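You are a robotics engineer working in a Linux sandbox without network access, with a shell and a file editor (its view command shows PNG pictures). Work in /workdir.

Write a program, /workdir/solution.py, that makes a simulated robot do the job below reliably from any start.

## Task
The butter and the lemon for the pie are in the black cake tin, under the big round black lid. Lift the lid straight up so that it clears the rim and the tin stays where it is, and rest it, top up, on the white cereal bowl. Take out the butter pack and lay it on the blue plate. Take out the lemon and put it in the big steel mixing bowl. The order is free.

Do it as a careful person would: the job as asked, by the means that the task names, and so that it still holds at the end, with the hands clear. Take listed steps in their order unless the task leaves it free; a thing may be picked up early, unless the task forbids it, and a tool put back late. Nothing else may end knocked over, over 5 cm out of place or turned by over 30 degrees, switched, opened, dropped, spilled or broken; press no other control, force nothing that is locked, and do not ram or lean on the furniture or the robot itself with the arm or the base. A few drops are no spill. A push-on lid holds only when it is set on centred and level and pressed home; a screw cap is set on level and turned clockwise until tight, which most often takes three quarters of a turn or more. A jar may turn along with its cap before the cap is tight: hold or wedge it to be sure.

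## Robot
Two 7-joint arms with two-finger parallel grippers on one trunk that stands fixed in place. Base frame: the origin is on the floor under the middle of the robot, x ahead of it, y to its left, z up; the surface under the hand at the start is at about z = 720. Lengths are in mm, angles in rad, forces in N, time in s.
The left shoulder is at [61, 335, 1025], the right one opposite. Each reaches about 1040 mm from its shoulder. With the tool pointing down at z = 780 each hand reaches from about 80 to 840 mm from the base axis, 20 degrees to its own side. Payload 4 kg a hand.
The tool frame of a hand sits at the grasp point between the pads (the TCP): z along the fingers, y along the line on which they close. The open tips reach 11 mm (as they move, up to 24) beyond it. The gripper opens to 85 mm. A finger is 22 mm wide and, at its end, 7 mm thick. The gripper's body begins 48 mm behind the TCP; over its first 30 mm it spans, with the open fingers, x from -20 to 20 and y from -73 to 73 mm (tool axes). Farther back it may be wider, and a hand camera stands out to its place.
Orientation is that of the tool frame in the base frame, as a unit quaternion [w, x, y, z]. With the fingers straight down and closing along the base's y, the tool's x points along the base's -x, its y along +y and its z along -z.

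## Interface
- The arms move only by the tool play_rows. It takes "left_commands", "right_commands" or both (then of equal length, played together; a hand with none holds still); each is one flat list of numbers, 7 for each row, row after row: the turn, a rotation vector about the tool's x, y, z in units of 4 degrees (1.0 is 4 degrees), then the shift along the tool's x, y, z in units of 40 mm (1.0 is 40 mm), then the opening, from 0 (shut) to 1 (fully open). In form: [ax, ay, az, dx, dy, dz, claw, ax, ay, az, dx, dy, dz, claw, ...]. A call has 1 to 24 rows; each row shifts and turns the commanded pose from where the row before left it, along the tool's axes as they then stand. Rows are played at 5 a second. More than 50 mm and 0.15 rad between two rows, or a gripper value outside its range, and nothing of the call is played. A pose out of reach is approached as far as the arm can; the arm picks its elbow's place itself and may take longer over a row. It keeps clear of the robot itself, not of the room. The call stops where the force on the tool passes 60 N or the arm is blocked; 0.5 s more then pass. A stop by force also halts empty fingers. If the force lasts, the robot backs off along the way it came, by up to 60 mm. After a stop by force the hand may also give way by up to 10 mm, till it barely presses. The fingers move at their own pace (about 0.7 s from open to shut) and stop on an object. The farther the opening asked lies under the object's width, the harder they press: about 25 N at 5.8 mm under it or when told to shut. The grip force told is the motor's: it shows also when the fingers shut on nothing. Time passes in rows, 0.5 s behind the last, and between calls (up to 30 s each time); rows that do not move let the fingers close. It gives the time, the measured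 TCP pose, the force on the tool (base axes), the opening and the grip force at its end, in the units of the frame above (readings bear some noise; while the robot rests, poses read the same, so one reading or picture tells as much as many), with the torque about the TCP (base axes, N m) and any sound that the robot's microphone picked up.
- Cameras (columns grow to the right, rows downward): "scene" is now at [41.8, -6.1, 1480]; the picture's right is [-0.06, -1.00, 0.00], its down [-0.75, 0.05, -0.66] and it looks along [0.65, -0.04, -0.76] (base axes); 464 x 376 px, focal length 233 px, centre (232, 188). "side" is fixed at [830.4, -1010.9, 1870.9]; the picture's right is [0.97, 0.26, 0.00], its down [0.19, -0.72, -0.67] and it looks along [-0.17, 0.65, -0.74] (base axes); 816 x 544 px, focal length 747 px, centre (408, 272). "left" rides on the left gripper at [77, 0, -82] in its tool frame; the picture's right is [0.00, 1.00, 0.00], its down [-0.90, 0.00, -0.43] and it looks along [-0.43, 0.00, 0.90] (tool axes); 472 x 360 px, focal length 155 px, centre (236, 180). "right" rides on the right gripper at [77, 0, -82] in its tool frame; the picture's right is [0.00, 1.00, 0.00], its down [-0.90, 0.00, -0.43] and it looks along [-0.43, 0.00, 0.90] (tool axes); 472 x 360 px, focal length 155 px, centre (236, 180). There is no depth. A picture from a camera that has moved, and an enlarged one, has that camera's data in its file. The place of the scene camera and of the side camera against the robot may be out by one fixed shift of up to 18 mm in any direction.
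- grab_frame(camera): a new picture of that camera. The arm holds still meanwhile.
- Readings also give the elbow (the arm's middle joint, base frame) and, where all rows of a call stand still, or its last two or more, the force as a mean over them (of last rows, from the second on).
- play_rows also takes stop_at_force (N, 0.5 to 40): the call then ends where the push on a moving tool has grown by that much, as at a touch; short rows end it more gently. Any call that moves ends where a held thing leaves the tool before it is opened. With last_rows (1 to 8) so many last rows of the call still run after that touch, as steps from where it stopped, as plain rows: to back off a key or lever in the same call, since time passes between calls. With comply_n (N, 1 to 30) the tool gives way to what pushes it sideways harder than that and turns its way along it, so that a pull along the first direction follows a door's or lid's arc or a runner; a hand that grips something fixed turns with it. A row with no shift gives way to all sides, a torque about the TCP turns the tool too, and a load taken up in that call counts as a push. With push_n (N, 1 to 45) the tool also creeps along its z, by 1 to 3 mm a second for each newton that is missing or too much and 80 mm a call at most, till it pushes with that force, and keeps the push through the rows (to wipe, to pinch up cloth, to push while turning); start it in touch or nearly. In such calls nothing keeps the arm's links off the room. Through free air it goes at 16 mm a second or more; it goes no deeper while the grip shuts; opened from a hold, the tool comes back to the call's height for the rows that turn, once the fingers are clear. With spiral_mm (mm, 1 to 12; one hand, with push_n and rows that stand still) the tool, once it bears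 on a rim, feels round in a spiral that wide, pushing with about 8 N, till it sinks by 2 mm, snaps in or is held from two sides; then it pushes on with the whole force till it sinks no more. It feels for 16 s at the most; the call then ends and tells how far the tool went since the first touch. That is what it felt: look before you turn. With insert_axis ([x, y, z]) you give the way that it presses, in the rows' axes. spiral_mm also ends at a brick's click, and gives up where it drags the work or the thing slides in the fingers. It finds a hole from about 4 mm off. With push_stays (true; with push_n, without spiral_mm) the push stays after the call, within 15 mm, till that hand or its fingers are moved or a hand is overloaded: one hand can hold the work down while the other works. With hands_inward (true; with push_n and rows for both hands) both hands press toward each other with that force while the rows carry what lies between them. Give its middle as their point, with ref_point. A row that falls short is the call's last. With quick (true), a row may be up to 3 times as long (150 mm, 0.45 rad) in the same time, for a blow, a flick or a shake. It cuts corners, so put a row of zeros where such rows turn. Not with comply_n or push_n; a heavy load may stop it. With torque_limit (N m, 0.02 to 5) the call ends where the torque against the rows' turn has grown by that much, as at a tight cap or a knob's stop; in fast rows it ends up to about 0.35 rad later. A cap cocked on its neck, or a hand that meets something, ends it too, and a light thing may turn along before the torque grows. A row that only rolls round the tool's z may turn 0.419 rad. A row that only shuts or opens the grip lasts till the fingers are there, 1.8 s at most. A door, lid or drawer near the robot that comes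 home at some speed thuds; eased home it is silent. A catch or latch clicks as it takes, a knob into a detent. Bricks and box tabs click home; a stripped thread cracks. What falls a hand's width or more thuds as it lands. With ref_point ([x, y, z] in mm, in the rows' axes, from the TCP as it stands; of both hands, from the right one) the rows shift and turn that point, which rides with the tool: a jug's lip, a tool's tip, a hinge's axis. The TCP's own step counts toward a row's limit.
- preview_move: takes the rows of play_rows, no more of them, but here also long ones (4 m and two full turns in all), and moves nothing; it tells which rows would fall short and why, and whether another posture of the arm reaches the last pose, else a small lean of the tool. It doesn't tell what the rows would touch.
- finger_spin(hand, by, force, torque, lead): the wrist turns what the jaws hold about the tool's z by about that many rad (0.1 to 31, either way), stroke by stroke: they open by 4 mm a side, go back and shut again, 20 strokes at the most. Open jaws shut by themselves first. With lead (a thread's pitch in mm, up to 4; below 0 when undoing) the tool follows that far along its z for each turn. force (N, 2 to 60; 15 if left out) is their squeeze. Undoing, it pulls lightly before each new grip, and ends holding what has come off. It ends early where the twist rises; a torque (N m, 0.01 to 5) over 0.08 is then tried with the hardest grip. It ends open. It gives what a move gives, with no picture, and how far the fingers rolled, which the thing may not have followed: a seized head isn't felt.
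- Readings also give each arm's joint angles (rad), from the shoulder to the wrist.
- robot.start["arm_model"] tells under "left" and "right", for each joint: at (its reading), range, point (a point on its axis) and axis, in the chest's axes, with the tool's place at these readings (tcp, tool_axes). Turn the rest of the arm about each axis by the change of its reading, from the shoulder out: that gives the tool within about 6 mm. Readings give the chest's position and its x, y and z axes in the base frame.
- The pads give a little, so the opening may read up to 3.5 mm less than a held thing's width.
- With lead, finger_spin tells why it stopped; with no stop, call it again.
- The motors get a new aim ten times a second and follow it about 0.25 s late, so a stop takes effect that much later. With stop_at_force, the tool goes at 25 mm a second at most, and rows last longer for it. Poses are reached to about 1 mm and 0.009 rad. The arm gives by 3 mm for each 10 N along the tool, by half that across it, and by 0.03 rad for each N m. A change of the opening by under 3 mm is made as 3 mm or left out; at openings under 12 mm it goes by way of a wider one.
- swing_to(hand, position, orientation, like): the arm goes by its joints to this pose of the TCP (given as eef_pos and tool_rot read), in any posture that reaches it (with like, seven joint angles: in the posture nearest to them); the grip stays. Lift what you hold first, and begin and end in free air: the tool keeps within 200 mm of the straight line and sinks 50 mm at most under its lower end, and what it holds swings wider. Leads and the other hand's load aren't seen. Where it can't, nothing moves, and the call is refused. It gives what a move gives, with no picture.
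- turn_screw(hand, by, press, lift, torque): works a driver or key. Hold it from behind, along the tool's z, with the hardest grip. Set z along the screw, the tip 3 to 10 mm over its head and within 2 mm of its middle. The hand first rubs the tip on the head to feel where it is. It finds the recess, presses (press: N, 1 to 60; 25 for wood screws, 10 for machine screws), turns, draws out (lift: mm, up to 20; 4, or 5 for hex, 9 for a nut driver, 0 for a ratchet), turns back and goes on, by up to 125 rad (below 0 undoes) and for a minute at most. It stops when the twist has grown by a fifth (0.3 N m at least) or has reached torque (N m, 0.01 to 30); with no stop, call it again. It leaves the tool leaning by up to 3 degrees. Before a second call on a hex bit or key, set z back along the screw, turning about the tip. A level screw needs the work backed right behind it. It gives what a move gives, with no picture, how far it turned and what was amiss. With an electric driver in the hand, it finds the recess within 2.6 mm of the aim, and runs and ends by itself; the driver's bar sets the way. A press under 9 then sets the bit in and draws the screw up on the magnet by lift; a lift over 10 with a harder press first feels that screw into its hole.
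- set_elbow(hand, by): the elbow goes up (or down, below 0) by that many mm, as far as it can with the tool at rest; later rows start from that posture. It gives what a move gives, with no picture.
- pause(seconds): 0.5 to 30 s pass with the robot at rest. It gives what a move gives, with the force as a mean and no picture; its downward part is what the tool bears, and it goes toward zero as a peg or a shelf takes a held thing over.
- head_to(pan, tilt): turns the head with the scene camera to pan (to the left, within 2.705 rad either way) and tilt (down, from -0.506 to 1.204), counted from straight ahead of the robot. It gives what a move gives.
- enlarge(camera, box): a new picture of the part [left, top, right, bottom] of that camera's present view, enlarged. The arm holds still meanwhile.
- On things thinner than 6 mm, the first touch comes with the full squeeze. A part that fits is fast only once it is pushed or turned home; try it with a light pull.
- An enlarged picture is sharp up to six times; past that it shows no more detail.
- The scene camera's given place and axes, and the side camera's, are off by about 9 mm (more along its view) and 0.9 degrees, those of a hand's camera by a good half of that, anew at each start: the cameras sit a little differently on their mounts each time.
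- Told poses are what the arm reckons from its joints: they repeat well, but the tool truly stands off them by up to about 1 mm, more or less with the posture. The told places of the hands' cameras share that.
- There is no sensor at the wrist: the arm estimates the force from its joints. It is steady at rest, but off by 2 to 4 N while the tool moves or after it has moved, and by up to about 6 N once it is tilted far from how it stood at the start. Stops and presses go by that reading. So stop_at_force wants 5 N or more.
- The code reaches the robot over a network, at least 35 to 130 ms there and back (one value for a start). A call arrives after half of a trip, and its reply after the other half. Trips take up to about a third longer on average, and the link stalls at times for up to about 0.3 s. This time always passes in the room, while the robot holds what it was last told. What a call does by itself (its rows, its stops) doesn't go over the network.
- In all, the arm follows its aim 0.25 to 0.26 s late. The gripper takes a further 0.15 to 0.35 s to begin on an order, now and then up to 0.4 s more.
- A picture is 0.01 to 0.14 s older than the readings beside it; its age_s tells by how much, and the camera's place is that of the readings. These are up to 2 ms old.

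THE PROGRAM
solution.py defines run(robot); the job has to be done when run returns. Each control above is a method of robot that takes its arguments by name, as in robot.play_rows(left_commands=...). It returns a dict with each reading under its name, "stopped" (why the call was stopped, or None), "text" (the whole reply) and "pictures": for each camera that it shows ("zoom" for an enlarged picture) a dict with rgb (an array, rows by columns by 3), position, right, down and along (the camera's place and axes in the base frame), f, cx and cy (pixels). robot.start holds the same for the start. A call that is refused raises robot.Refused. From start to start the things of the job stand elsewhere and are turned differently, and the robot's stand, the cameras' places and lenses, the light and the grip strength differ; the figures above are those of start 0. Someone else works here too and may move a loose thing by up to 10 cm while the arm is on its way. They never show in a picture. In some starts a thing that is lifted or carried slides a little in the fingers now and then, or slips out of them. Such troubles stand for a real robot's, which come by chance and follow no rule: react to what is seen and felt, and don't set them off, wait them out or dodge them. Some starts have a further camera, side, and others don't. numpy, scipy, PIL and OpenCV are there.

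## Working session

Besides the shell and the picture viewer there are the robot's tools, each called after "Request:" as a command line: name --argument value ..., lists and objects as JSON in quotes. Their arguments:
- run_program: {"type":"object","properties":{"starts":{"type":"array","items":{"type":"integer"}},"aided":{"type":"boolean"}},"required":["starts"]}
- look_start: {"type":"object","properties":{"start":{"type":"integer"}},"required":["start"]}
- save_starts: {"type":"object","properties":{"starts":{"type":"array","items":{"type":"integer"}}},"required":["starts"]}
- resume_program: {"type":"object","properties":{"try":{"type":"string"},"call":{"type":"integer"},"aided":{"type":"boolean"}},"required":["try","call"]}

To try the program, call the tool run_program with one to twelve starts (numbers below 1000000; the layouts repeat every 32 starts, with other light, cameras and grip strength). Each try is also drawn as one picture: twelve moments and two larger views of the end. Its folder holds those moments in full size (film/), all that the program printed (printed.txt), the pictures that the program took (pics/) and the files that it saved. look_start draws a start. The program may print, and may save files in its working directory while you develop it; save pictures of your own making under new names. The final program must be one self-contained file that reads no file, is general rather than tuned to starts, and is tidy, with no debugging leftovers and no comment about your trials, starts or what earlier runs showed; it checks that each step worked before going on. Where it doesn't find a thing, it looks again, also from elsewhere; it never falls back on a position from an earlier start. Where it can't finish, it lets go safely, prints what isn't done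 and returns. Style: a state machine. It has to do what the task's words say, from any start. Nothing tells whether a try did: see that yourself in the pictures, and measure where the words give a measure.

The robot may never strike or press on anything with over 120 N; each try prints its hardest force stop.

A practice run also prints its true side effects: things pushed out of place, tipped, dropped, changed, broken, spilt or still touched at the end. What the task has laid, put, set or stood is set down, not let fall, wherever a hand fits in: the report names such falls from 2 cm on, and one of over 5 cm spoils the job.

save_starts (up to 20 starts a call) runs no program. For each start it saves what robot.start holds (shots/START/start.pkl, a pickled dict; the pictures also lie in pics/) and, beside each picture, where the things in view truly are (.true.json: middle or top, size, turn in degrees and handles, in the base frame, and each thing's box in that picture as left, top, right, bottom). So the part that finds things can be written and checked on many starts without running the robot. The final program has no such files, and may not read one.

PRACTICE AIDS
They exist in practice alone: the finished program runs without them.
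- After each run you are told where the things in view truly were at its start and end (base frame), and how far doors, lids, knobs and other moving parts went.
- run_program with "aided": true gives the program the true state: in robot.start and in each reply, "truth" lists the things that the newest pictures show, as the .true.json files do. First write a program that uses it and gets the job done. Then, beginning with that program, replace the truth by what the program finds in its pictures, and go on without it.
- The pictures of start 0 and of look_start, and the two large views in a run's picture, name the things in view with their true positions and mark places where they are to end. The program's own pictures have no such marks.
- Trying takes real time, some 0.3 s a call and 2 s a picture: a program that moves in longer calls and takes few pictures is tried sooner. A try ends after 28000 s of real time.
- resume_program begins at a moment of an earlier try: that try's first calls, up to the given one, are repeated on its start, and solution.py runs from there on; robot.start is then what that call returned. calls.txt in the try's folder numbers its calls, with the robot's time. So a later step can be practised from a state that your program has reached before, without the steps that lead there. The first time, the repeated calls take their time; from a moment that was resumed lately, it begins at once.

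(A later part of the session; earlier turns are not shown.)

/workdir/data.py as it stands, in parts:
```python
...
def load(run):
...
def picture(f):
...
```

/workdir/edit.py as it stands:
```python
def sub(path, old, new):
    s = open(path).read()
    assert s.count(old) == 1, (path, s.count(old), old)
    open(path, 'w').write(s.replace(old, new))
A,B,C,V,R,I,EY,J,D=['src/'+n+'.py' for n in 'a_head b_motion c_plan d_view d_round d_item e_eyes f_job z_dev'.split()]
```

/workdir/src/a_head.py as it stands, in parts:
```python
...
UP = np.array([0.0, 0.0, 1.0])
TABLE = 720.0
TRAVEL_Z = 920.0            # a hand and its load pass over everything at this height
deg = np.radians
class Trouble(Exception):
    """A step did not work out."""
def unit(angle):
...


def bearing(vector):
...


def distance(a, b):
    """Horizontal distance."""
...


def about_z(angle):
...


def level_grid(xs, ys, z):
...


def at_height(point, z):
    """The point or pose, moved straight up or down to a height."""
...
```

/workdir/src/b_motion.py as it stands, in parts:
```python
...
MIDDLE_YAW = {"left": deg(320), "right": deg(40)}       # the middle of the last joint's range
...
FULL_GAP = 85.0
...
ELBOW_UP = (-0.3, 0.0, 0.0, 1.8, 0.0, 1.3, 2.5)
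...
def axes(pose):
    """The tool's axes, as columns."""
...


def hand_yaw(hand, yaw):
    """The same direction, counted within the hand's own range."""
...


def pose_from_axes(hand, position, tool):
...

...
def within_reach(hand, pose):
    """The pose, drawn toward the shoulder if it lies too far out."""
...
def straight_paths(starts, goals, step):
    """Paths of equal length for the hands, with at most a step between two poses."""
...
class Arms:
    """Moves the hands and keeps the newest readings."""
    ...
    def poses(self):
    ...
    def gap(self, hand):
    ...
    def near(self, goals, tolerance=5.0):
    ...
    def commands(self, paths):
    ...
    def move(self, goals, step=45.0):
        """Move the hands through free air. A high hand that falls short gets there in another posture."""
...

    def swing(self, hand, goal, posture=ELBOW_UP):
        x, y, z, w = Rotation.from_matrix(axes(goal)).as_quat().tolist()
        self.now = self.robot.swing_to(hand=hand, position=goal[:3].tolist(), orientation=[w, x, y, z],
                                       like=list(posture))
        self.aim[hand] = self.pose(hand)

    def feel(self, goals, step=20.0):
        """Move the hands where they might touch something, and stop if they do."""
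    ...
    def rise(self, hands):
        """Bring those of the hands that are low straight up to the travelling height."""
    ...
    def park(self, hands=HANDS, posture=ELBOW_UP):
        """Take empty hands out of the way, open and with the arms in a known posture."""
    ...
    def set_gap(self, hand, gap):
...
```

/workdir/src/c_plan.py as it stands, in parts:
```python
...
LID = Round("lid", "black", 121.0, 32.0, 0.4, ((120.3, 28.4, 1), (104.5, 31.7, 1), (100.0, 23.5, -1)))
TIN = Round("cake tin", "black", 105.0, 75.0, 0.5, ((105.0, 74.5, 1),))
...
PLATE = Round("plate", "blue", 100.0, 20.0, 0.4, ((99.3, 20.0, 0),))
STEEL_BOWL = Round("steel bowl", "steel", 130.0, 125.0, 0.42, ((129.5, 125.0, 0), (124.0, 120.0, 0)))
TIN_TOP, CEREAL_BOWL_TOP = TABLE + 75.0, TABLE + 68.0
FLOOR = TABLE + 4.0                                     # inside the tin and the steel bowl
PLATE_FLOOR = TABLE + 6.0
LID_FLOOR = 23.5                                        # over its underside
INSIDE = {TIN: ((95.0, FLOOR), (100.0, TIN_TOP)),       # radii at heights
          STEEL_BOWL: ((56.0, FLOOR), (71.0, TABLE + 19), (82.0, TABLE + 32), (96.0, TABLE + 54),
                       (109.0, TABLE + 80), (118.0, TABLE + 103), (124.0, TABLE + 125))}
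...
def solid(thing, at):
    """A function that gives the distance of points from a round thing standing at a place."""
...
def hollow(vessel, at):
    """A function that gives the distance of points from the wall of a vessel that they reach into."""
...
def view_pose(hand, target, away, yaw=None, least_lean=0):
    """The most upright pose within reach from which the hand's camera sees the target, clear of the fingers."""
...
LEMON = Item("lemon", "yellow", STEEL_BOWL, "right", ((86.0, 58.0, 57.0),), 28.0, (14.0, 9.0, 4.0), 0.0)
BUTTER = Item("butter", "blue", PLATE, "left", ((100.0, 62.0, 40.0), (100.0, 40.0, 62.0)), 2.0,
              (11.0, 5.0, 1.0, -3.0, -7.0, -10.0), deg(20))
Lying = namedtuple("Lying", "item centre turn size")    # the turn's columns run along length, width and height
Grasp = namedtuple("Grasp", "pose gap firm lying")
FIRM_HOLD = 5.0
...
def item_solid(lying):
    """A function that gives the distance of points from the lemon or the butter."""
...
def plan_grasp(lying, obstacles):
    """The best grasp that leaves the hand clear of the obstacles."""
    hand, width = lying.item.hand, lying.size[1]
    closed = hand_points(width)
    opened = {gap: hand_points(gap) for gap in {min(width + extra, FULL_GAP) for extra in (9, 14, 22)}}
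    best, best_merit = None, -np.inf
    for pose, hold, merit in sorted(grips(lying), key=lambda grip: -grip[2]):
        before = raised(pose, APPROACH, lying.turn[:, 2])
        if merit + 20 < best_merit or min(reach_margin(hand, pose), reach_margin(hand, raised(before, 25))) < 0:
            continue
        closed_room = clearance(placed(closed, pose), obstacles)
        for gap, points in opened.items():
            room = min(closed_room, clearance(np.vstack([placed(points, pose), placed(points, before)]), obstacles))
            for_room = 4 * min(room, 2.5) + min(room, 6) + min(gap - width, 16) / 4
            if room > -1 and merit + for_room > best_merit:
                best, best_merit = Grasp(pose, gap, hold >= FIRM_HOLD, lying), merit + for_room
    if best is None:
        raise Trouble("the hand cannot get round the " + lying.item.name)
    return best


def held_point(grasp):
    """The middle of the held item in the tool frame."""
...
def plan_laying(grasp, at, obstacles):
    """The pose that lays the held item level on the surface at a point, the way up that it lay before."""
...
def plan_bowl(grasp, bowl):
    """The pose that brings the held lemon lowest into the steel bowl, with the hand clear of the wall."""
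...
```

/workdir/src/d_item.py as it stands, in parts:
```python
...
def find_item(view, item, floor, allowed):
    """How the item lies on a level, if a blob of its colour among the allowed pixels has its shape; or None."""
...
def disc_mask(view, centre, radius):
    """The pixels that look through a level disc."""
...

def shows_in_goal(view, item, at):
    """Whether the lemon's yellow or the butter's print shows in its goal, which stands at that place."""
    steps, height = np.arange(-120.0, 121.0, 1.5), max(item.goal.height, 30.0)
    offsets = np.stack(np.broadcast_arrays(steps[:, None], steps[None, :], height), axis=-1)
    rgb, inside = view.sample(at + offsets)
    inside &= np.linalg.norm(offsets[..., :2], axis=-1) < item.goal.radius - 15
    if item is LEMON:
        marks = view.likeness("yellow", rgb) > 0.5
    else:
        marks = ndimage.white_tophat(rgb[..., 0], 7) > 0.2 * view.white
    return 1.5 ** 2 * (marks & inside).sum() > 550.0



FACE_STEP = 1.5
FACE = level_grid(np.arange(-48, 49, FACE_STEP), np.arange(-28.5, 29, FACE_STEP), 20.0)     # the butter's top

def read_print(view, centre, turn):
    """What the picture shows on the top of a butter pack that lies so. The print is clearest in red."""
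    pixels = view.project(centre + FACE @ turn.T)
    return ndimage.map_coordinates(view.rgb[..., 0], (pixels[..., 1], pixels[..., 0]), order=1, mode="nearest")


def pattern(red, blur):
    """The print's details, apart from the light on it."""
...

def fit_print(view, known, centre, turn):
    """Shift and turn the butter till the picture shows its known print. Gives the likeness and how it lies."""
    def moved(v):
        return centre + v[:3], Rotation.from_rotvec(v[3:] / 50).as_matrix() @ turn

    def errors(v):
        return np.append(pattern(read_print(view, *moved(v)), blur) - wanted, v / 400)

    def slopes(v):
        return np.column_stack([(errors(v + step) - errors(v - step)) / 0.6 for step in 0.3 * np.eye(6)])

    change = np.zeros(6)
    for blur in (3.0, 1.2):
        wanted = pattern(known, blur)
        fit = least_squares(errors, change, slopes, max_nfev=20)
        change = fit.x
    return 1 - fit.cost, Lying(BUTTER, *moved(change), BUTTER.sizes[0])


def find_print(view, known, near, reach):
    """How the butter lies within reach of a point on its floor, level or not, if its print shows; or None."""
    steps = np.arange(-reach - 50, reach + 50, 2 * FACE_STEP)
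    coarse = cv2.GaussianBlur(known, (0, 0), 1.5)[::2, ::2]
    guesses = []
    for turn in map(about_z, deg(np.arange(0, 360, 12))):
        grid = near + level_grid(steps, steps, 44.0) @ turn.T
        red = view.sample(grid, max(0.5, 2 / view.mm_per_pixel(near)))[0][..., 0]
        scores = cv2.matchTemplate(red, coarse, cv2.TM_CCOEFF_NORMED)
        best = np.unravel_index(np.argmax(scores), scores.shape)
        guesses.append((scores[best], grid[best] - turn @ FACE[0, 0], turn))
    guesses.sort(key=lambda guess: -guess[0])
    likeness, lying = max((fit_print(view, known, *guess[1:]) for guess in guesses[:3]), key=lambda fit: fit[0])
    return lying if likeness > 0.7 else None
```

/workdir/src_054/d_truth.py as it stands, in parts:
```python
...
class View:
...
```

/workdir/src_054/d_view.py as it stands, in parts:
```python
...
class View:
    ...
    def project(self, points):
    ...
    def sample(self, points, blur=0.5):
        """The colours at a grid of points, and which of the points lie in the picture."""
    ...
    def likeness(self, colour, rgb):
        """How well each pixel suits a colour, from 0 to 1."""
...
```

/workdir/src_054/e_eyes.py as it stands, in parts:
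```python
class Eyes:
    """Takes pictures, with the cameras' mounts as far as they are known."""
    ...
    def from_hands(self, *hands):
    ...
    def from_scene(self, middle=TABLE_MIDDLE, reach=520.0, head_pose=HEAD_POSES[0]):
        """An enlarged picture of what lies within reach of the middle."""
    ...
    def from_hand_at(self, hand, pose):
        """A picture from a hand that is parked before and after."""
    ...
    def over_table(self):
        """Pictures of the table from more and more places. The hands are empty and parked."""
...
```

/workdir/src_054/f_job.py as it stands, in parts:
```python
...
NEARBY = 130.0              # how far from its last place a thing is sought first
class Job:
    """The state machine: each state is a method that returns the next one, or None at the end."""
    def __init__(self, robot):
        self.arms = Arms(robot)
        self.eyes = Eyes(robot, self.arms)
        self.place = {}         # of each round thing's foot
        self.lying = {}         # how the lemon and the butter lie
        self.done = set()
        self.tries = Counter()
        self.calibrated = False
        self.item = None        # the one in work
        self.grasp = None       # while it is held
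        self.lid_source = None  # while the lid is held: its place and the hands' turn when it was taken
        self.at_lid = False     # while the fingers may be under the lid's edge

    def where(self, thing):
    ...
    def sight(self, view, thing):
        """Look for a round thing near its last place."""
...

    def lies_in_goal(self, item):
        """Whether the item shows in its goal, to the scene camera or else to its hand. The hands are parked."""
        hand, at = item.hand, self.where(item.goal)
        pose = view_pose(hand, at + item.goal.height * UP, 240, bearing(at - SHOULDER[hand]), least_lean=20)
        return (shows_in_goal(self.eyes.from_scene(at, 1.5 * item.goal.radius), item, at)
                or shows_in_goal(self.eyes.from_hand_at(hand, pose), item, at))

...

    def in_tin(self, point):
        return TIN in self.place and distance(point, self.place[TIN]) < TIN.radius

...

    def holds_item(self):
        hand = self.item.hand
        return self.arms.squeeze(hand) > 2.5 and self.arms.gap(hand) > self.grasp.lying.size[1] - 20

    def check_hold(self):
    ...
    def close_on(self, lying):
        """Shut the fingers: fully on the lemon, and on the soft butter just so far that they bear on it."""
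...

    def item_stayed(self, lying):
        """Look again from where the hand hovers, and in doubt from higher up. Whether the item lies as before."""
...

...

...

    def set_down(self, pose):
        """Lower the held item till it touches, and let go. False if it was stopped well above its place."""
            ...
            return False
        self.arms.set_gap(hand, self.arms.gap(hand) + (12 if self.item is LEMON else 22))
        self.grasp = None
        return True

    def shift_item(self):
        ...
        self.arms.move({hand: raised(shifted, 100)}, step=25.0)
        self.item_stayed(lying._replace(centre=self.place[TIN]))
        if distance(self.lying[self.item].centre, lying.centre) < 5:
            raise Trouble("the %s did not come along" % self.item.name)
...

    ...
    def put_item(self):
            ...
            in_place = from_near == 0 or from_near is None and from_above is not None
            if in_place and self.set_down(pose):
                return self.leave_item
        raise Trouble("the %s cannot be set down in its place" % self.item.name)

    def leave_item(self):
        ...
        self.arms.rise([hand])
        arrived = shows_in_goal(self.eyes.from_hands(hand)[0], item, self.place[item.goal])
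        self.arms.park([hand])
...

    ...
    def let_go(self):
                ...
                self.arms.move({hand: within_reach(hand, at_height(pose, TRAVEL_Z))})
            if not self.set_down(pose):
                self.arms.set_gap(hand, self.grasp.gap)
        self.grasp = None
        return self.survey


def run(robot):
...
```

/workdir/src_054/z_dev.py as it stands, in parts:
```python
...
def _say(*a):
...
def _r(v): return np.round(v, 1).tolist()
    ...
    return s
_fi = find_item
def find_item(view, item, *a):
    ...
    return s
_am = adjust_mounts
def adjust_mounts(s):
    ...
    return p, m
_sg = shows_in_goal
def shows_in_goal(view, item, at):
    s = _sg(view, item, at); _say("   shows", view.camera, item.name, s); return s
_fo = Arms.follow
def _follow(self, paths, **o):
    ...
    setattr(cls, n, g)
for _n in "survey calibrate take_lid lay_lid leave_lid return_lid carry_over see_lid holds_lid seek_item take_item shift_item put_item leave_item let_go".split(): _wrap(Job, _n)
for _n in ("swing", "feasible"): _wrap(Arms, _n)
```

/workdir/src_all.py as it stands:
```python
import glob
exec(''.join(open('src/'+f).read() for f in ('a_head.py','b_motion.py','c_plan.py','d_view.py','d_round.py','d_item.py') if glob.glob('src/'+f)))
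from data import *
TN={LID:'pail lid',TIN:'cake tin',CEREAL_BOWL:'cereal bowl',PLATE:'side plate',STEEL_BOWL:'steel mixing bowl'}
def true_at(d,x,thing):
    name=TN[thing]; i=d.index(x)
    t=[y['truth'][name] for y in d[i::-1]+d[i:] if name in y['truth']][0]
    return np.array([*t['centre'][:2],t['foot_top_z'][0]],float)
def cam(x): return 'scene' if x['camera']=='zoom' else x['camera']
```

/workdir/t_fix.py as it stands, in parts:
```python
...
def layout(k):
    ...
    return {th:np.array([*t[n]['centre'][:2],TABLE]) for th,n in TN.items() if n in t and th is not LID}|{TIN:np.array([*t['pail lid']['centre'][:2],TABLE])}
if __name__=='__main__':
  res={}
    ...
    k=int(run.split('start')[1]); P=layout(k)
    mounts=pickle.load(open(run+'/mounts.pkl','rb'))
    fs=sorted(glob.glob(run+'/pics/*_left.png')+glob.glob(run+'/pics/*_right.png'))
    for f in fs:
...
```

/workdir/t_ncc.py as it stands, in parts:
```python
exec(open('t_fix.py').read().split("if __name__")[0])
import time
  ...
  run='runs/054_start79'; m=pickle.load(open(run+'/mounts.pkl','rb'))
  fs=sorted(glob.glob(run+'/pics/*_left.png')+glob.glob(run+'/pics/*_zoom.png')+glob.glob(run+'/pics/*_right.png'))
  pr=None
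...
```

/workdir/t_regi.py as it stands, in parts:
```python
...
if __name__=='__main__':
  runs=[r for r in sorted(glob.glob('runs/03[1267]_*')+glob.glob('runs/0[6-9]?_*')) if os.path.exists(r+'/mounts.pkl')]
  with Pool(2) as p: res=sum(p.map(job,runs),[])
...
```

```bash
cd /workdir && cat > t_pr.py <<'EOF'
exec(open('t_fix.py').read().split("if __name__")[0])
from multiprocessing import Pool
_fit=fit_print; LAST=[]
def fit_print(*a):
    r=_fit(*a); LAST.append(r[0]); return r
def job(run):
    k=int(run.split('start')[1]); P=layout(k); out=[]
    mounts=pickle.load(open(run+'/mounts.pkl','rb')); known=None
    fs=sorted(glob.glob(run+'/pics/*_left.png')+glob.glob(run+'/pics/*_zoom.png'))
    for f in fs:
        if int(os.path.basename(f)[:3])<110: continue
        cam=f[:-4].split('_')[-1].replace('zoom','scene'); v=View(cam,picture(f),mounts[cam])
        s=None
        if cam=='left' and distance(v.told_origin,P[TIN])<170:
            s=find_item(v,BUTTER,FLOOR,disc_mask(v,at_height(P[TIN],TIN_TOP),105))
        if known is None:
            if s: known=read_print(v,s.centre,s.turn)
            continue
        LAST.clear()
        if s:
            p=find_print(v,known,at_height(P[TIN],FLOOR),100)
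            out.append(('tin',f[5:].replace('/pics',''),round(max(LAST),2),p and np.round(p.centre-s.centre,1).tolist(),p and round(np.degrees(np.arccos(p.turn[2,2])),1),round(v.told_origin[2])))
        else:
            p=find_print(v,known,at_height(P[PLATE],PLATE_FLOOR),60)
            out.append((cam,f[5:].replace('/pics',''),round(max(LAST),2),p and np.round(p.centre-P[PLATE],1).tolist(),p and round(np.degrees(np.arccos(p.turn[2,2])),1),shows_in_goal(v,BUTTER,P[PLATE])))
    return out
if __name__=='__main__':
  runs=[r for r in sorted(glob.glob('runs/03[1267]_*')+glob.glob('runs/054_*')) if os.path.exists(r+'/mounts.pkl') and not r.endswith('t79')]
  with Pool(2) as p: res=sum(p.map(job,runs),[])
  for kind in ('tin','left','scene'):
    print(kind)
    for x in res:
        if x[0]==kind and (x[3] or x[5] or x[2]>0.5): print('   ',*x[1:])
    print('  others max',max([0]+[x[2] for x in res if x[0]==kind and not (x[3] or x[5])]))
EOF
time OMP_NUM_THREADS=1 python3 t_pr.py
```

```text
tin
    031_start48/160_left.png 0.92 [0.7, 1.2, 2.6] 2.3 953
    031_start48/173_left.png 0.9 [-0.6, 3.0, -1.0] 0.2 953
    031_start48/176_left.png 0.95 [-0.3, 2.7, -1.0] 1.9 954
    032_start35/223_left.png 0.91 [-0.1, 0.1, 1.0] 1.5 954
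    032_start35/235_left.png 0.91 [-0.1, 3.1, -0.7] 3.6 953
    032_start35/238_left.png 0.95 [0.6, 2.7, -0.4] 3.4 945
    032_start43/133_left.png 0.96 [1.5, 0.4, 0.9] 1.5 955
    032_start43/145_left.png 0.96 [1.4, 1.3, 0.1] 1.3 954
    032_start43/149_left.png 0.98 [1.6, 0.2, 1.2] 1.8 954
    032_start52/131_left.png 0.92 [0.3, 0.5, 0.6] 1.6 953
    032_start52/143_left.png 0.91 [1.4, 1.3, -0.0] 0.6 953
    032_start52/147_left.png 0.97 [0.9, 1.0, -0.3] 0.9 953
    036_start67/139_left.png 0.95 [-0.4, 1.2, 0.1] 1.0 951
    036_start67/152_left.png 0.94 [-0.1, 3.2, -1.2] 3.7 952
    036_start67/155_left.png 0.96 [0.3, 2.7, -0.6] 2.6 942
    036_start73/168_left.png 0.97 [0.3, 1.3, -0.1] 1.3 955
    036_start73/180_left.png 0.96 [-0.1, 1.5, -0.7] 1.1 953
    036_start73/183_left.png 0.98 [1.2, 1.3, -0.5] 0.8 954
    036_start73/201_left.png 0.98 [0.0, 0.4, 1.0] 2.3 1002
    036_start73/204_left.png 0.98 [0.9, 1.0, 0.4] 1.3 954
    036_start75/138_left.png 0.94 [-0.5, 2.3, -1.4] 2.4 954
    036_start88/140_left.png 0.97 [0.7, 0.6, -0.2] 1.2 954
    036_start88/157_left.png 0.98 [0.8, -0.8, 1.5] 3.3 1001
    036_start88/161_left.png 0.97 [0.3, 0.1, -0.4] 1.4 954
    036_start88/173_left.png 0.97 [0.9, 1.1, -0.5] 1.0 954
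    036_start88/176_left.png 0.98 [1.2, 0.1, 0.3] 1.4 954
    037_start107/118_left.png 0.82 [-1.2, 0.9, 1.1] 1.9 954
    037_start66/140_left.png 0.97 [0.2, 1.1, -0.5] 1.4 954
    037_start66/152_left.png 0.97 [0.5, 1.7, -0.3] 1.7 954
    037_start66/156_left.png 0.98 [1.0, 1.3, -0.6] 1.3 944
    037_start90/140_left.png 0.88 [3.6, 0.1, 5.6] 5.6 954
    037_start90/152_left.png 0.82 [2.1, 1.2, 2.2] 4.6 953
    037_start90/155_left.png 0.91 [-0.0, 0.3, 0.7] 6.8 954
    054_start107/139_left.png 0.81 [-1.1, 1.5, 0.1] 1.4 954
    054_start107/152_left.png 0.82 [-0.2, 1.6, -0.9] 4.9 953
    054_start107/155_left.png 0.93 [1.7, 1.9, -0.6] 2.6 954
    054_start132/139_left.png 0.97 [-0.8, 1.2, -0.8] 1.9 955
    054_start132/152_left.png 0.96 [-0.3, 2.2, -1.4] 0.9 954
    054_start132/155_left.png 0.98 [0.6, 1.2, -0.2] 3.6 954
    054_start141/141_left.png 0.88 [-1.6, -0.2, -1.4] 3.8 953
    054_start141/154_left.png 0.86 [0.7, 2.8, 0.8] 2.4 953
    054_start141/157_left.png 0.96 [1.7, 1.3, 1.2] 2.1 954
    054_start151/140_left.png 0.87 [-0.2, 0.3, 0.5] 1.7 954
    054_start151/152_left.png 0.87 [0.2, 1.3, -1.3] 0.8 953
    054_start151/155_left.png 0.95 [0.6, 1.7, -1.9] 0.6 953
    054_start155/139_left.png 0.89 [-0.7, 1.6, 1.1] 2.9 955
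    054_start155/152_left.png 0.87 [1.1, 4.9, 1.4] 8.8 953
    054_start155/155_left.png 0.96 [-0.8, 1.4, -1.1] 1.1 954
    054_start74/141_left.png 0.97 [0.4, 1.2, -0.7] 1.4 954
    054_start74/154_left.png 0.97 [1.3, 1.9, 0.9] 2.0 954
    054_start74/157_left.png 0.98 [0.8, 1.3, 0.4] 0.6 954
    054_start95/142_left.png 0.96 [-0.8, 1.9, -0.3] 2.4 954
    054_start95/155_left.png 0.88 [1.3, 2.3, 1.5] 3.1 953
    054_start95/158_left.png 0.88 [1.2, 2.1, 1.3] 2.2 954
  others max 0
left
    031_start48/184_left.png 0.53 None None False
    031_start48/187_left.png 0.58 None None True
    031_start48/191_left.png 0.32 None None True
    031_start48/198_left.png 0.95 [8.1, 3.6, 27.8] 7.0 True
    032_start35/250_left.png 0.33 None None True
    032_start35/256_left.png 0.97 [-0.8, 0.6, 27.3] 1.2 True
    032_start43/160_left.png 0.47 None None True
    032_start43/164_left.png 0.34 None None True
    032_start43/170_left.png 0.97 [4.5, 0.3, 28.8] 2.7 True
    032_start43/179_left.png 0.74 [7.6, -0.4, 23.9] 1.6 True
    032_start43/196_left.png 0.73 [9.7, 0.1, 22.6] 2.1 True
    032_start43/213_left.png 0.94 [6.2, -2.1, 25.2] 0.4 True
    032_start43/225_left.png 0.96 [5.6, -2.7, 26.3] 0.2 True
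    032_start52/158_left.png 0.51 None None True
    032_start52/162_left.png 0.31 None None True
    032_start52/168_left.png 0.98 [-1.2, 0.5, 25.9] 1.0 True
    036_start67/163_left.png 0.54 None None False
    036_start67/166_left.png 0.6 None None True
    036_start67/170_left.png 0.43 None None True
    036_start67/176_left.png 0.97 [-2.5, 3.4, 27.0] 1.7 True
    036_start73/215_left.png 0.52 None None True
    036_start73/219_left.png 0.55 None None True
    036_start73/225_left.png 0.98 [1.6, 3.3, 27.7] 2.4 True
    036_start88/187_left.png 0.48 None None True
    036_start88/191_left.png 0.49 None None True
    036_start88/197_left.png 0.98 [3.2, 3.4, 26.4] 0.9 True
    037_start107/131_left.png 0.53 None None False
    037_start107/136_left.png 0.36 None None True
    037_start107/143_left.png 0.95 [-0.5, 3.3, 27.9] 0.2 True
    037_start66/167_left.png 0.51 None None False
    037_start66/170_left.png 0.44 None None True
    037_start66/177_left.png 0.98 [3.1, 3.1, 25.9] 1.0 True
    037_start90/166_left.png 0.49 None None True
    037_start90/170_left.png 0.39 None None True
    037_start90/176_left.png 0.85 [2.3, 4.2, 29.5] 6.4 True
    054_start107/163_left.png 0.53 None None False
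    054_start107/166_left.png 0.56 None None True
    054_start107/171_left.png 0.44 None None True
    054_start107/177_left.png 0.96 [3.0, -3.0, 28.5] 5.7 True
    054_start132/166_left.png 0.36 None None True
    054_start132/171_left.png 0.48 None None True
    054_start132/177_left.png 0.97 [-1.9, 5.2, 27.8] 6.0 True
    054_start141/168_left.png 0.44 None None True
    054_start141/173_left.png 0.33 None None True
    054_start141/179_left.png 0.85 [3.0, 5.1, 32.6] 11.8 True
    054_start151/166_left.png 0.46 None None True
    054_start151/170_left.png 0.34 None None True
    054_start151/176_left.png 0.97 [-1.8, 2.8, 25.1] 2.5 True
    054_start155/166_left.png 0.47 None None True
    054_start155/170_left.png 0.55 None None True
    054_start155/176_left.png 0.96 [1.2, 1.0, 26.7] 2.5 True
    054_start74/168_left.png 0.4 None None True
    054_start74/173_left.png 0.53 None None True
    054_start74/179_left.png 0.97 [3.6, 1.8, 28.0] 2.4 True
    054_start95/169_left.png 0.4 None None True
    054_start95/174_left.png 0.49 None None True
    054_start95/180_left.png 0.9 [0.5, -0.4, 26.7] 4.9 True
  others max 0.54
scene
    031_start48/202_zoom.png 0.92 [5.0, -6.3, 26.5] 0.7 True
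    031_start48/204_zoom.png 0.95 [0.0, -8.1, 31.4] 1.1 True
    032_start35/260_zoom.png 0.89 [-5.9, -3.8, 31.1] 2.0 True
    032_start35/262_zoom.png 0.94 [-5.3, -3.4, 30.5] 1.4 True
    032_start35/283_zoom.png 0.58 None None False
    032_start35/302_zoom.png 0.89 [-6.6, -4.1, 31.9] 2.1 True
    032_start35/304_zoom.png 0.94 [-5.3, -3.5, 30.6] 1.4 True
    032_start35/324_zoom.png 0.58 None None False
    032_start35/344_zoom.png 0.89 [-5.2, -3.4, 30.3] 1.9 True
    032_start35/346_zoom.png 0.94 [-5.3, -3.5, 30.6] 1.4 True
    032_start43/174_zoom.png 0.91 [6.4, 0.6, 22.8] 0.3 True
    032_start43/176_zoom.png 0.97 [0.8, -0.6, 28.7] 0.8 True
    032_start43/190_zoom.png 0.91 [6.6, 0.7, 22.5] 0.3 True
    032_start43/192_zoom.png 0.97 [0.7, -0.6, 28.8] 0.8 True
    032_start43/207_zoom.png 0.91 [6.4, 0.6, 22.8] 0.3 True
    032_start43/209_zoom.png 0.97 [0.6, -0.6, 28.9] 0.8 True
    032_start52/172_zoom.png 0.91 [1.7, 1.5, 20.7] 0.3 True
    032_start52/174_zoom.png 0.97 [-4.3, -0.5, 26.5] 0.7 True
    036_start67/181_zoom.png 0.89 [-7.5, 2.5, 27.8] 2.4 True
    036_start67/183_zoom.png 0.92 [-11.9, 0.7, 33.0] 1.7 True
    036_start73/230_zoom.png 0.94 [-0.4, 4.1, 22.0] 0.5 True
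    036_start73/232_zoom.png 0.95 [-5.8, 2.4, 26.3] 1.6 True
    036_start88/202_zoom.png 0.94 [8.4, 4.9, 22.5] 0.9 True
    036_start88/204_zoom.png 0.96 [4.0, 3.3, 27.0] 0.2 True
    037_start107/128_zoom.png 0.55 None None False
    037_start107/158_zoom.png 0.87 [0.2, 2.7, 24.3] 0.4 True
    037_start107/159_zoom.png 0.92 [-2.7, 2.0, 27.1] 0.9 True
    037_start107/171_zoom.png 0.87 [0.2, 2.6, 24.3] 0.5 True
    037_start107/172_zoom.png 0.92 [-2.8, 2.0, 27.2] 0.9 True
    037_start107/184_zoom.png 0.87 [-0.1, 2.6, 24.6] 0.5 True
    037_start107/185_zoom.png 0.92 [-2.9, 2.0, 27.3] 0.9 True
    037_start107/197_zoom.png 0.87 [0.4, 2.7, 24.1] 0.5 True
    037_start107/198_zoom.png 0.92 [-2.9, 2.0, 27.3] 0.9 True
    037_start66/182_zoom.png 0.93 [0.7, 3.1, 27.4] 1.4 True
    037_start66/184_zoom.png 0.95 [-1.8, 2.3, 30.7] 1.5 True
    037_start90/181_zoom.png 0.84 [-5.8, 0.4, 31.6] 0.8 False
    037_start90/183_zoom.png 0.85 [-11.4, -2.3, 37.2] 1.7 True
    054_start107/167_zoom.png 0.52 None None False
    054_start107/182_zoom.png 0.9 [8.6, -1.6, 19.9] 0.9 True
    054_start107/184_zoom.png 0.92 [2.5, -3.0, 25.8] 1.1 True
    054_start132/182_zoom.png 0.93 [-5.5, 2.3, 26.9] 0.5 True
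    054_start132/184_zoom.png 0.93 [-10.2, -0.1, 31.5] 0.9 True
    054_start141/184_zoom.png 0.78 [-10.3, -3.7, 34.1] 1.8 False
    054_start141/186_zoom.png 0.87 [-5.5, -0.6, 29.0] 0.7 True
    054_start151/181_zoom.png 0.9 [-1.1, 3.8, 23.2] 0.9 False
    054_start151/183_zoom.png 0.95 [-3.5, 2.7, 25.8] 0.3 True
    054_start155/181_zoom.png 0.89 [2.5, -0.5, 24.7] 0.9 False
    054_start155/183_zoom.png 0.96 [-1.2, -2.6, 28.8] 0.2 True
    054_start74/184_zoom.png 0.9 [3.9, -2.1, 27.1] 0.4 False
    054_start74/186_zoom.png 0.98 [5.1, -4.8, 29.6] 0.3 True
    054_start95/185_zoom.png 0.86 [-6.7, -1.0, 30.9] 1.5 False
    054_start95/187_zoom.png 0.91 [-7.3, -0.6, 30.7] 0.3 True
  others max 0.58
real	1m5.011s
user	2m3.192s
sys	0m0.789s
```

```bash
cd /workdir && python3 - <<'EOF'
from edit import *
sub(I, '''def fit_print(view, known, centre, turn):
    """Shift and turn the butter till the picture shows its known print. Gives the likeness and how it lies."""
    def moved(v):
        return centre + v[:3], Rotation.from_rotvec(v[3:] / 50).as_matrix() @ turn

    def errors(v):
        return np.append(pattern(read_print(view, *moved(v)), blur) - wanted, v / 400)
''', '''def fit_print(view, known, guess, floor):
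    """Shift and turn the butter, over its floor, till its known print shows. Gives the likeness and how it lies."""
    def moved(v):
        return guess._replace(centre=guess.centre + v[:3], turn=Rotation.from_rotvec(v[3:] / 50).as_matrix() @ guess.turn)

    def errors(v):
        lying = moved(v)
        sunk = max(floor - lying.centre[2] + np.abs(lying.turn[2]) @ lying.size / 2, 0)
        return np.concatenate([pattern(read_print(view, lying), blur) - wanted, v / 400, [sunk / 40]])
''')
sub(I, '''    return 1 - fit.cost, Lying(BUTTER, *moved(change), BUTTER.sizes[0])''', '''    return 1 - fit.cost, moved(change)''')
sub(I, '''def read_print(view, centre, turn):''', '''def read_print(view, lying):''')
sub(I, '''view.project(centre + FACE @ turn.T)''', '''view.project(lying.centre + FACE @ lying.turn.T)''')
sub(I, '''        guesses.append((scores[best], grid[best] - turn @ FACE[0, 0], turn))''', '''        guesses.append((scores[best], Lying(BUTTER, grid[best] - turn @ FACE[0, 0], turn, BUTTER.sizes[0])))''')
sub(I, '''(fit_print(view, known, *guess[1:]) for guess in guesses[:3])''', '''(fit_print(view, known, guess, near[2]) for _, guess in guesses[:3])''')
EOF
sed -i 's/read_print(v,s.centre,s.turn)/read_print(v,s)/' t_pr.py
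time OMP_NUM_THREADS=1 python3 t_pr.py > v/pr.txt; awk '/^tin/{p=1}/^left/{p=2}/^scene/{p=3} p==1|| (p==2 && $3!="None")' v/pr.txt; grep others v/pr.txt
```

```text
tin
    031_start48/160_left.png 0.92 [0.5, 1.1, 2.4] 2.1 953
    031_start48/173_left.png 0.9 [-0.5, 3.0, -0.6] 0.1 953
    031_start48/176_left.png 0.95 [0.1, 2.3, -0.5] 0.7 954
    032_start35/223_left.png 0.91 [0.0, 0.2, 1.2] 1.5 954
    032_start35/235_left.png 0.91 [0.3, 2.7, 0.2] 2.6 953
    032_start35/238_left.png 0.95 [0.6, 1.9, -0.1] 1.1 945
    032_start43/133_left.png 0.96 [1.4, 0.6, 0.8] 1.4 955
    032_start43/145_left.png 0.96 [1.5, 1.2, 0.3] 1.2 954
    032_start43/149_left.png 0.98 [1.6, 0.2, 1.3] 1.8 954
    032_start52/131_left.png 0.92 [0.4, 0.6, 0.9] 1.6 953
    032_start52/143_left.png 0.91 [1.4, 1.3, 0.1] 0.5 953
    032_start52/147_left.png 0.97 [0.9, 1.1, -0.2] 0.4 953
    036_start67/139_left.png 0.95 [-0.4, 1.2, 0.4] 1.0 951
    036_start67/152_left.png 0.94 [0.2, 2.6, -0.3] 1.9 952
    036_start67/155_left.png 0.96 [0.3, 2.0, -0.2] 0.6 942
    036_start73/168_left.png 0.97 [0.4, 1.5, 0.1] 1.2 955
    036_start73/180_left.png 0.96 [0.1, 1.4, -0.2] 1.0 953
    036_start73/183_left.png 0.98 [1.2, 1.5, -0.4] 0.3 954
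    036_start73/201_left.png 0.98 [0.0, 0.4, 1.0] 2.2 1002
    036_start73/204_left.png 0.98 [0.9, 1.2, 0.4] 0.9 954
    036_start75/138_left.png 0.94 [-0.2, 1.9, -0.6] 1.2 954
    036_start88/140_left.png 0.97 [0.8, 0.6, 0.1] 1.2 954
    036_start88/157_left.png 0.98 [0.6, -0.8, 1.7] 2.7 1001
    036_start88/161_left.png 0.97 [0.4, 0.3, -0.2] 1.0 954
    036_start88/173_left.png 0.97 [1.0, 1.1, -0.2] 0.9 954
    036_start88/176_left.png 0.98 [1.3, 0.2, 0.4] 1.0 954
    037_start107/118_left.png 0.82 [-1.0, 1.1, 1.4] 1.3 954
    037_start66/140_left.png 0.97 [0.3, 1.0, -0.3] 1.1 954
    037_start66/152_left.png 0.97 [0.6, 1.8, 0.1] 1.5 954
    037_start66/156_left.png 0.98 [0.9, 1.4, -0.5] 0.8 944
    037_start90/140_left.png 0.88 [2.5, 0.2, 4.1] 4.1 954
    037_start90/152_left.png 0.82 [2.2, 1.5, 2.5] 3.9 953
    037_start90/155_left.png 0.91 [0.7, 0.9, 0.9] 4.3 954
    054_start107/139_left.png 0.81 [-0.8, 1.7, 0.5] 0.8 954
    054_start107/152_left.png 0.82 [0.8, 2.2, 0.7] 3.1 953
    054_start107/155_left.png 0.93 [2.2, 2.5, 0.0] 0.6 954
    054_start132/139_left.png 0.97 [-0.5, 1.5, -0.3] 1.0 955
    054_start132/152_left.png 0.96 [-0.1, 2.4, -0.8] 0.2 954
    054_start132/155_left.png 0.98 [0.8, 1.7, 0.2] 2.1 954
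    054_start141/141_left.png 0.88 [-0.8, 0.9, 0.1] 0.8 953
    054_start141/154_left.png 0.86 [0.8, 2.7, 0.9] 2.2 953
    054_start141/157_left.png 0.96 [1.7, 1.3, 1.2] 2.1 954
    054_start151/140_left.png 0.87 [-0.1, 0.4, 0.8] 1.5 954
    054_start151/152_left.png 0.87 [0.7, 1.7, -0.3] 0.5 953
    054_start151/155_left.png 0.95 [0.7, 1.6, -1.4] 0.2 953
    054_start155/139_left.png 0.89 [-0.8, 1.5, 1.2] 2.5 955
    054_start155/152_left.png 0.87 [0.7, 3.6, 1.3] 5.0 953
    054_start155/155_left.png 0.96 [-0.4, 1.4, -0.7] 0.3 954
    054_start74/141_left.png 0.97 [0.5, 0.9, -0.3] 1.0 954
    054_start74/154_left.png 0.97 [1.6, 1.7, 1.3] 2.1 954
    054_start74/157_left.png 0.98 [0.8, 1.3, 0.4] 0.5 954
    054_start95/142_left.png 0.96 [-0.6, 1.6, 0.3] 1.7 954
    054_start95/155_left.png 0.88 [1.3, 1.9, 1.7] 2.3 953
    054_start95/158_left.png 0.88 [1.2, 2.0, 1.3] 1.9 954
  others max 0
left
    031_start48/198_left.png 0.95 [7.5, 2.8, 27.5] 4.1 True
    032_start35/256_left.png 0.97 [-0.8, 0.6, 27.3] 1.2 True
    032_start43/170_left.png 0.97 [4.5, 0.3, 28.8] 2.7 True
    032_start43/179_left.png 0.74 [4.7, -1.8, 26.7] 1.2 True
    032_start43/196_left.png 0.73 [4.9, -2.2, 27.1] 1.5 True
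    032_start43/213_left.png 0.94 [5.1, -2.7, 26.0] 0.4 True
    032_start43/225_left.png 0.96 [5.6, -2.7, 26.3] 0.2 True
    032_start52/168_left.png 0.98 [-1.2, 0.3, 26.1] 0.4 True
    036_start67/176_left.png 0.97 [-2.5, 3.4, 27.0] 1.7 True
    036_start73/225_left.png 0.98 [1.4, 3.5, 27.6] 1.8 True
    036_start88/197_left.png 0.98 [3.2, 3.4, 26.4] 0.9 True
    037_start107/143_left.png 0.95 [-0.5, 3.3, 27.9] 0.2 True
    037_start66/177_left.png 0.98 [3.2, 2.9, 26.2] 0.4 True
    037_start90/176_left.png 0.84 [2.0, 3.9, 29.5] 5.5 True
    054_start107/177_left.png 0.96 [3.2, -2.1, 28.1] 3.1 True
    054_start132/177_left.png 0.97 [-1.9, 4.9, 28.0] 5.1 True
    054_start141/179_left.png 0.85 [2.1, 4.6, 32.5] 9.3 True
    054_start151/176_left.png 0.97 [-1.5, 3.2, 25.6] 1.1 True
    054_start155/176_left.png 0.96 [1.1, 0.7, 26.8] 1.9 True
    054_start74/179_left.png 0.97 [3.7, 1.5, 28.2] 2.1 True
    054_start95/180_left.png 0.9 [0.1, 0.2, 27.2] 2.6 True
  others max 0.54
  others max 0
  others max 0.54
  others max 0.59
real	1m11.595s
user	2m16.591s
sys	0m0.873s
```

```bash
cd /workdir && python3 - <<'EOF'
from edit import *
s = open(I).read()
a, b = s.index('def shows_in_goal('), s.index('FACE_STEP = 1.5')
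s = s[:a] + '''def yellow_in_bowl(view, at):
    """Whether the lemon's yellow shows in the steel bowl, which stands at that place."""
    steps = np.arange(-120.0, 121.0, 1.5)
    offsets = level_grid(steps, steps, STEEL_BOWL.height)
    rgb, inside = view.sample(at + offsets)
    inside &= np.linalg.norm(offsets[..., :2], axis=-1) < STEEL_BOWL.radius - 15
    return 1.5 ** 2 * (inside & (view.likeness("yellow", rgb) > 0.5)).sum() > 550.0


# Once the butter has been seen lying flat, its print tells it from the plate and shows how it is tilted.
''' + s[b:]
open(I, 'w').write(s)

sub(B, '''    def swing(self, hand, goal, posture=ELBOW_UP):''', '''    def move_over(self, hand, goal, z):
        """Bring the hand to a height over its goal: first across, then up or down."""
        for height in (self.pose(hand)[2], z):
            pose = within_reach(hand, at_height(goal, height))
            if not self.near({hand: pose}, 1.0):
                self.move({hand: pose})

    def swing(self, hand, goal, posture=ELBOW_UP):''')

sub(J, '''        self.done = set()
''', '''        self.last_place = {}    # where each of the two was last seen or left the hand
        self.laid = set()       # those that were last let go in their goals
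        self.wrapper = None     # the butter's print
        self.print_up = True
        self.done = set()
''')
sub(J, '''    def lies_in_goal(self, item):''', '''    def shows_in_goal(self, view, item):
        at = self.where(item.goal)
        if item is LEMON:
            return yellow_in_bowl(view, at)
        if self.wrapper is None or not self.print_up:       # its plain sides look like the plate: go by touch
            return item in self.laid
        lying = find_print(view, self.wrapper, at_height(at, PLATE_FLOOR), 60.0)
        return lying is not None and distance(lying.centre, at) < PLATE.radius / 2

    def lies_in_goal(self, item):''')
sub(J, '''        return (shows_in_goal(self.eyes.from_scene(at, 1.5 * item.goal.radius), item, at)
                or shows_in_goal(self.eyes.from_hand_at(hand, pose), item, at))''',
'''        return (self.shows_in_goal(self.eyes.from_scene(at, 1.5 * item.goal.radius), item)
                or self.shows_in_goal(self.eyes.from_hand_at(hand, pose), item))''')
s = open(J).read()
a, b = s.index('    def in_tin(self, point):'), s.index('    def holds_item(self):')
s = s[:a] + '''    def support_at(self, point):
        """The round thing that an item at this point lies in or on; None for the table or the plate."""
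        for thing in (TIN, STEEL_BOWL, LID):
            if thing in self.place and distance(point, self.place[thing]) < thing.radius:
                return thing
        return None

    def spot(self, view, near, reach, allowed):
        """How the item in work lies about a point on its floor; or None."""
        by_outline = find_item(view, self.item, near[2], allowed)
        if self.item is LEMON:
            return by_outline
        if self.wrapper is None:
            if by_outline and by_outline.size == BUTTER.sizes[0]:
                self.wrapper = read_print(view, by_outline)
            return by_outline
        by_print = find_print(view, self.wrapper, near, reach)
        if by_print or by_outline:
            self.print_up = by_print is not None
        flat_in_tin = (by_print and by_outline and self.support_at(by_print.centre) is TIN
                       and np.linalg.norm(by_print.centre - by_outline.centre) < 9)
        return by_outline if flat_in_tin or not by_print else by_print

    def off_goal(self, view):
        goal = self.item.goal
        return ~disc_mask(view, self.where(goal) + goal.height * UP, goal.radius + 5)

    def see_item(self, near, with_other=False):
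        """Note how the item lies near a point, as its hand sees it. True if it shows."""
        view, = self.eyes.from_hands(self.item.hand)
        support = self.support_at(near)
        if support in INSIDE:
            sighting = self.sight(view, support)
            if sighting:
                self.place[support] = sighting.at
            floor, allowed = FLOOR, disc_mask(view, self.place[support] + support.height * UP, support.radius)
        else:
            floor = self.place[LID][2] + LID_FLOOR if support is LID else TABLE
            allowed = disc_mask(view, at_height(near, floor), NEARBY + 50) & self.off_goal(view)
        if with_other:
            self.other = find_item(view, LEMON if self.item is BUTTER else BUTTER, floor, allowed)
        self.lying = self.spot(view, at_height(near, floor), NEARBY, allowed)
        if self.lying:
            self.last_place[self.item] = self.lying.centre
        return self.lying is not None

    def look_at_item(self, near):
        hand = self.item.hand
        self.arms.move({hand: view_pose(hand, at_height(near, TABLE + 30), 250, MIDDLE_YAW[hand] + deg(45))})
        return self.see_item(near, with_other=True)

    def seek_item(self):
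        """Look for the item where it is likely to be, else all over the table. If it fell, it is taken anew."""
        item = self.item
        if (item in self.laid or self.tries[item] == MOST_TRIES) and self.lies_in_goal(item):
            return self.finish_item
        for near in (self.last_place.get(item), self.where(TIN), self.where(item.goal)):
            if near is not None and self.look_at_item(near):
                return self.take_item
        self.arms.park()
        for view in self.eyes.over_table():
            allowed = disc_mask(view, Eyes.TABLE_MIDDLE, 560.0) & self.off_goal(view)
            for floor in (TABLE, CEREAL_BOWL_TOP + LID_FLOOR):
                lying = self.spot(view, at_height(Eyes.TABLE_MIDDLE, floor), 450.0, allowed)
                if lying and self.look_at_item(lying.centre):
                    return self.take_item
                self.arms.park()
        raise Trouble("the %s was not found" % item.name)

    def plan_grasp(self):
        support = self.support_at(self.lying.centre)
        obstacles = [solid(thing, at) for thing, at in self.place.items() if thing is not support]
        if support:
            at = self.place[support]
            obstacles.append(hollow(support, at) if support in INSIDE else solid(LID, at - 8 * UP))
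        if self.other:
            obstacles.append(item_solid(self.other))
        return plan_grasp(self.lying, obstacles)

''' + s[b:]
a, b = s.index('    def item_stayed(self, lying):'), s.index('    def set_down(self, pose):')
s = s[:a] + '''    def item_stayed(self, centre):
        """Look again from where the hand hovers, and in doubt from higher up. Whether the item lies at that place."""
        if self.see_item(centre) and distance(centre, self.lying.centre) < 8:
            return True
        self.arms.rise([self.item.hand])
        if not self.look_at_item(centre):
            raise Trouble("the %s is not where it was" % self.item.name)
        return distance(centre, self.lying.centre) < 8

    def hover(self):
        """Plan a grasp and bring the hand, opened for it, over its place."""
        hand, grasp = self.item.hand, self.plan_grasp()
        rim = TABLE + (STEEL_BOWL if self.support_at(self.lying.centre) is STEEL_BOWL else TIN).height
        self.arms.opening[hand] = grasp.gap
        self.arms.move_over(hand, grasp.before, max(grasp.pose[2] + 100, rim + 50))
        return grasp

    def take_item(self):
        """Hover over the item, look again, and take it by its width."""
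        hand = self.item.hand
        for _ in range(4):
            if not self.item_stayed(self.hover().lying.centre):
                continue
            grasp = self.hover()
            self.arms.feel({hand: grasp.before})
            self.arms.feel({hand: grasp.pose})
            self.grasp = grasp
            self.laid.discard(self.item)
            self.close_on(grasp.lying)
            self.check_hold()
            centre = grasp.lying.centre
            cramped = not grasp.firm and self.support_at(centre) is TIN and distance(centre, self.place[TIN]) > 12
            return self.shift_item if cramped and not self.other else self.put_item
        raise Trouble("the %s does not lie still" % self.item.name)

''' + s[b:]
open(J, 'w').write(s)
sub(J, '''        self.lying = {}         # how the lemon and the butter lie
        self.last_place = {}    # where each of the two was last seen or left the hand
        self.laid = set()       # those that were last let go in their goals
        self.wrapper = None     # the butter's print
        self.print_up = True
''', '''        self.last_place = {}    # where the lemon and the butter were last seen or left the hand
        self.laid = set()       # those of the two that were last let go in their goals
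        self.wrapper = None     # the butter's print
        self.print_up = True    # when the butter was last seen
''')
sub(J, '''        self.grasp = None       # while it is held
''', '''        self.lying = None       # how it lies
        self.other = None       # how the other one lies, if it is near
        self.grasp = None       # while it is held
''')
sub(J, '''        self.item_stayed(lying._replace(centre=self.place[TIN]))
        if distance(self.lying[self.item].centre, lying.centre) < 5:''', '''        self.item_stayed(self.place[TIN])
        if distance(self.lying.centre, lying.centre) < 5:''')
sub(J, '''            if in_place and self.set_down(pose):
                return self.leave_item''', '''            if in_place and self.set_down(pose):
                self.laid.add(self.item)
                return self.leave_item''')
sub(J, '''        self.arms.set_gap(hand, self.arms.gap(hand) + (12 if self.item is LEMON else 22))
        self.grasp = None
        return True
''', '''        self.release()
        return True
''')
sub(J, '''    def set_down(self, pose):''', '''    def release(self):
        hand = self.item.hand
        self.arms.set_gap(hand, self.arms.gap(hand) + (12 if self.item is LEMON else 22))
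        self.last_place[self.item] = self.arms.pose(hand)[:3]
        self.grasp = None

    def set_down(self, pose):''')
sub(J, '''shows_in_goal(self.eyes.from_hands(hand)[0], item, self.place[item.goal])''', '''self.shows_in_goal(self.eyes.from_hands(hand)[0], item)''')
sub(J, '''            if not self.set_down(pose):
                self.arms.set_gap(hand, self.grasp.gap)
        self.grasp = None
        return self.survey''', '''            self.set_down(pose)
        if self.grasp:
            self.release()
        return self.survey''')
sub(C, '''Grasp = namedtuple("Grasp", "pose gap firm lying")''', '''Grasp = namedtuple("Grasp", "before pose gap firm lying")''')
sub(C, '''Grasp(pose, gap, hold >= FIRM_HOLD, lying), merit''', '''Grasp(before, pose, gap, hold >= FIRM_HOLD, lying), merit''')

s = open(D).read()
a, b = s.index('_fi = find_item'), s.index('_am = adjust_mounts')
s = s[:a] + '''def _ly(s): return s and (_r(s.centre), round(float(np.degrees(bearing(s.turn[:, 0])))), np.round(s.turn[:, 2], 2).tolist(), s.size[1])
_fi = find_item
def find_item(view, item, *a):
    s = _fi(view, item, *a)
    _say("   item", view.camera, item.name, _ly(s))
    return s
_fp, _ftp, _lk = find_print, fit_print, []
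def fit_print(*a):
    r = _ftp(*a); _lk.append(round(float(r[0]), 2)); return r
def find_print(view, *a):
    _lk.clear(); s = _fp(view, *a)
    _say("   print", view.camera, max(_lk), _ly(s))
    return s
_pg = plan_grasp
def plan_grasp(lying, obstacles):
    g = _pg(lying, obstacles)
    _say("   grasp", _r(g.pose[:3]), _r(np.degrees(g.pose[3:])), g.gap, g.firm, _r(held_point(g)))
    return g
def _grab(self, camera):
    r = self.robot.grab_frame(camera=camera)
    for t in r.get("truth") or []:
        if t["name"] in ("butter pack", "lemon") and camera != "scene" and _job and _job[0].item and _job[0].item.name in t["name"]:
            _say("   TRUE", r["pictures"][camera].get("file", ""), {k: v for k, v in t.items() if k not in ("box",)})
    return View(camera, r["pictures"][camera], self.mounts[camera])
Eyes.grab = _grab
_job, _ji = [], Job.__init__
def _init(self, robot):
    _ji(self, robot); _job[:] = [self]
Job.__init__ = _init
''' + s[b:]
a, b = s.index('_sg = shows_in_goal'), s.index('_fo = Arms.follow')
s = s[:a] + s[b:]
s = s.replace('leave_item let_go"', 'leave_item let_go shows_in_goal"')
open(D, 'w').write(s)
EOF
cat > src/z_drop.py <<'EOF'

# fault injection: let the item go in mid-air on its natural way
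MOST_TRIES, MOST_TROUBLES = 14, 40
_left = dict(DROPS)
_rng = None
_mog = Job.move_over_goal
def _drop(self):
    global _rng
    if _rng is None:
        _rng = np.random.default_rng(int(abs(self.place[TIN][0] * 1000)) + SEED)
    item, hand = self.item, self.item.hand
    if _left.get(item.name, 0) <= 0:
        return _mog(self)
    _left[item.name] -= 1
    at = self.place[item.goal]
    pose = plan_bowl(self.grasp, at) if item is LEMON else plan_laying(self.grasp, at_height(at, PLATE_FLOOR), self.obstacles(at))
    if self.support_at(self.grasp.lying.centre) is not TIN:
        first = pose.copy(); first[:3] = at_height(self.place[TIN], TRAVEL_Z); first[3] = hand_yaw(hand, 0.0); first[4:] = np.hypot(*pose[4:]) * unit(0.0)
        if item is BUTTER:
            level = pose_from_axes(hand, at, self.grasp.lying.turn.T @ axes(self.grasp.pose))
            first[4:] = about_z(-level[3])[:2, :2] @ level[4:]
        self.arms.move({hand: first})
    path = straight_paths(self.arms.poses(), {hand: within_reach(hand, at_height(pose, self.arms.pose(hand)[2]))}, 45.0)[hand]
    path = path[:25]
    k = int(_rng.integers(0, len(path) - 1))
    rows = np.array(self.arms.commands({hand: path})[hand + "_commands"]).reshape(-1, 7)
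    rows[k:, 6] = 1.0
    rows = rows[:k + 5]
    self.arms.opening[hand] = FULL_GAP
    self.arms.now = self.arms.robot.play_rows(**{hand + "_commands": rows.ravel().tolist()})
    _say("INJECTED drop in row", k, "of", len(path) - 1, "hand", _r(self.arms.pose(hand)[:3]))
    raise Trouble("injected drop")
Job.move_over_goal = _drop
EOF
cat > build.sh <<'EOF'
#!/bin/sh
# build.sh [dev [extra python line] [extra file]]
cd /workdir
cat src/a_head.py src/b_motion.py src/c_plan.py src/d_view.py src/d_round.py src/d_item.py src/e_eyes.py src/f_job.py > solution.py
[ "$1" = dev ] && cat src/z_dev.py >> solution.py
[ -n "$2" ] && echo "$2" >> solution.py
[ -n "$3" ] && cat src/$3 >> solution.py
python3 -m py_compile solution.py && wc -l solution.py
EOF
./build.sh dev 'DROPS={"butter":5}; SEED=0' z_drop.py; grep -n "in_tin\|see_items\|look_at_items\|self.lying\[" solution.py; python3 -m pyflakes solution.py 2>&1 | head
```

```text
1504 solution.py
1172:        flat_in_tin = (by_print and by_outline and self.support_at(by_print.centre) is TIN
1174:        return by_outline if flat_in_tin or not by_print else by_print
python3.13: No module named pyflakes
```

```bash
cd /workdir && python3 - <<'EOF'
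from edit import *
sub(J, '''        if self.item is LEMON:
            return by_outline
        if self.wrapper is None:
            if by_outline and by_outline.size == BUTTER.sizes[0]:
                self.wrapper = read_print(view, by_outline)
            return by_outline
''', '''        if self.item is LEMON or self.wrapper is None:
            return by_outline
''')
sub(J, '''            self.last_place[self.item] = self.lying.centre
''', '''            self.last_place[self.item] = self.lying.centre
            if self.wrapper is None and self.lying.size == BUTTER.sizes[0]:
                self.wrapper = read_print(view, self.lying)
''')
EOF
./build.sh dev 'DROPS={"butter":5}; SEED=0' z_drop.py
```

```text
1502 solution.py
```

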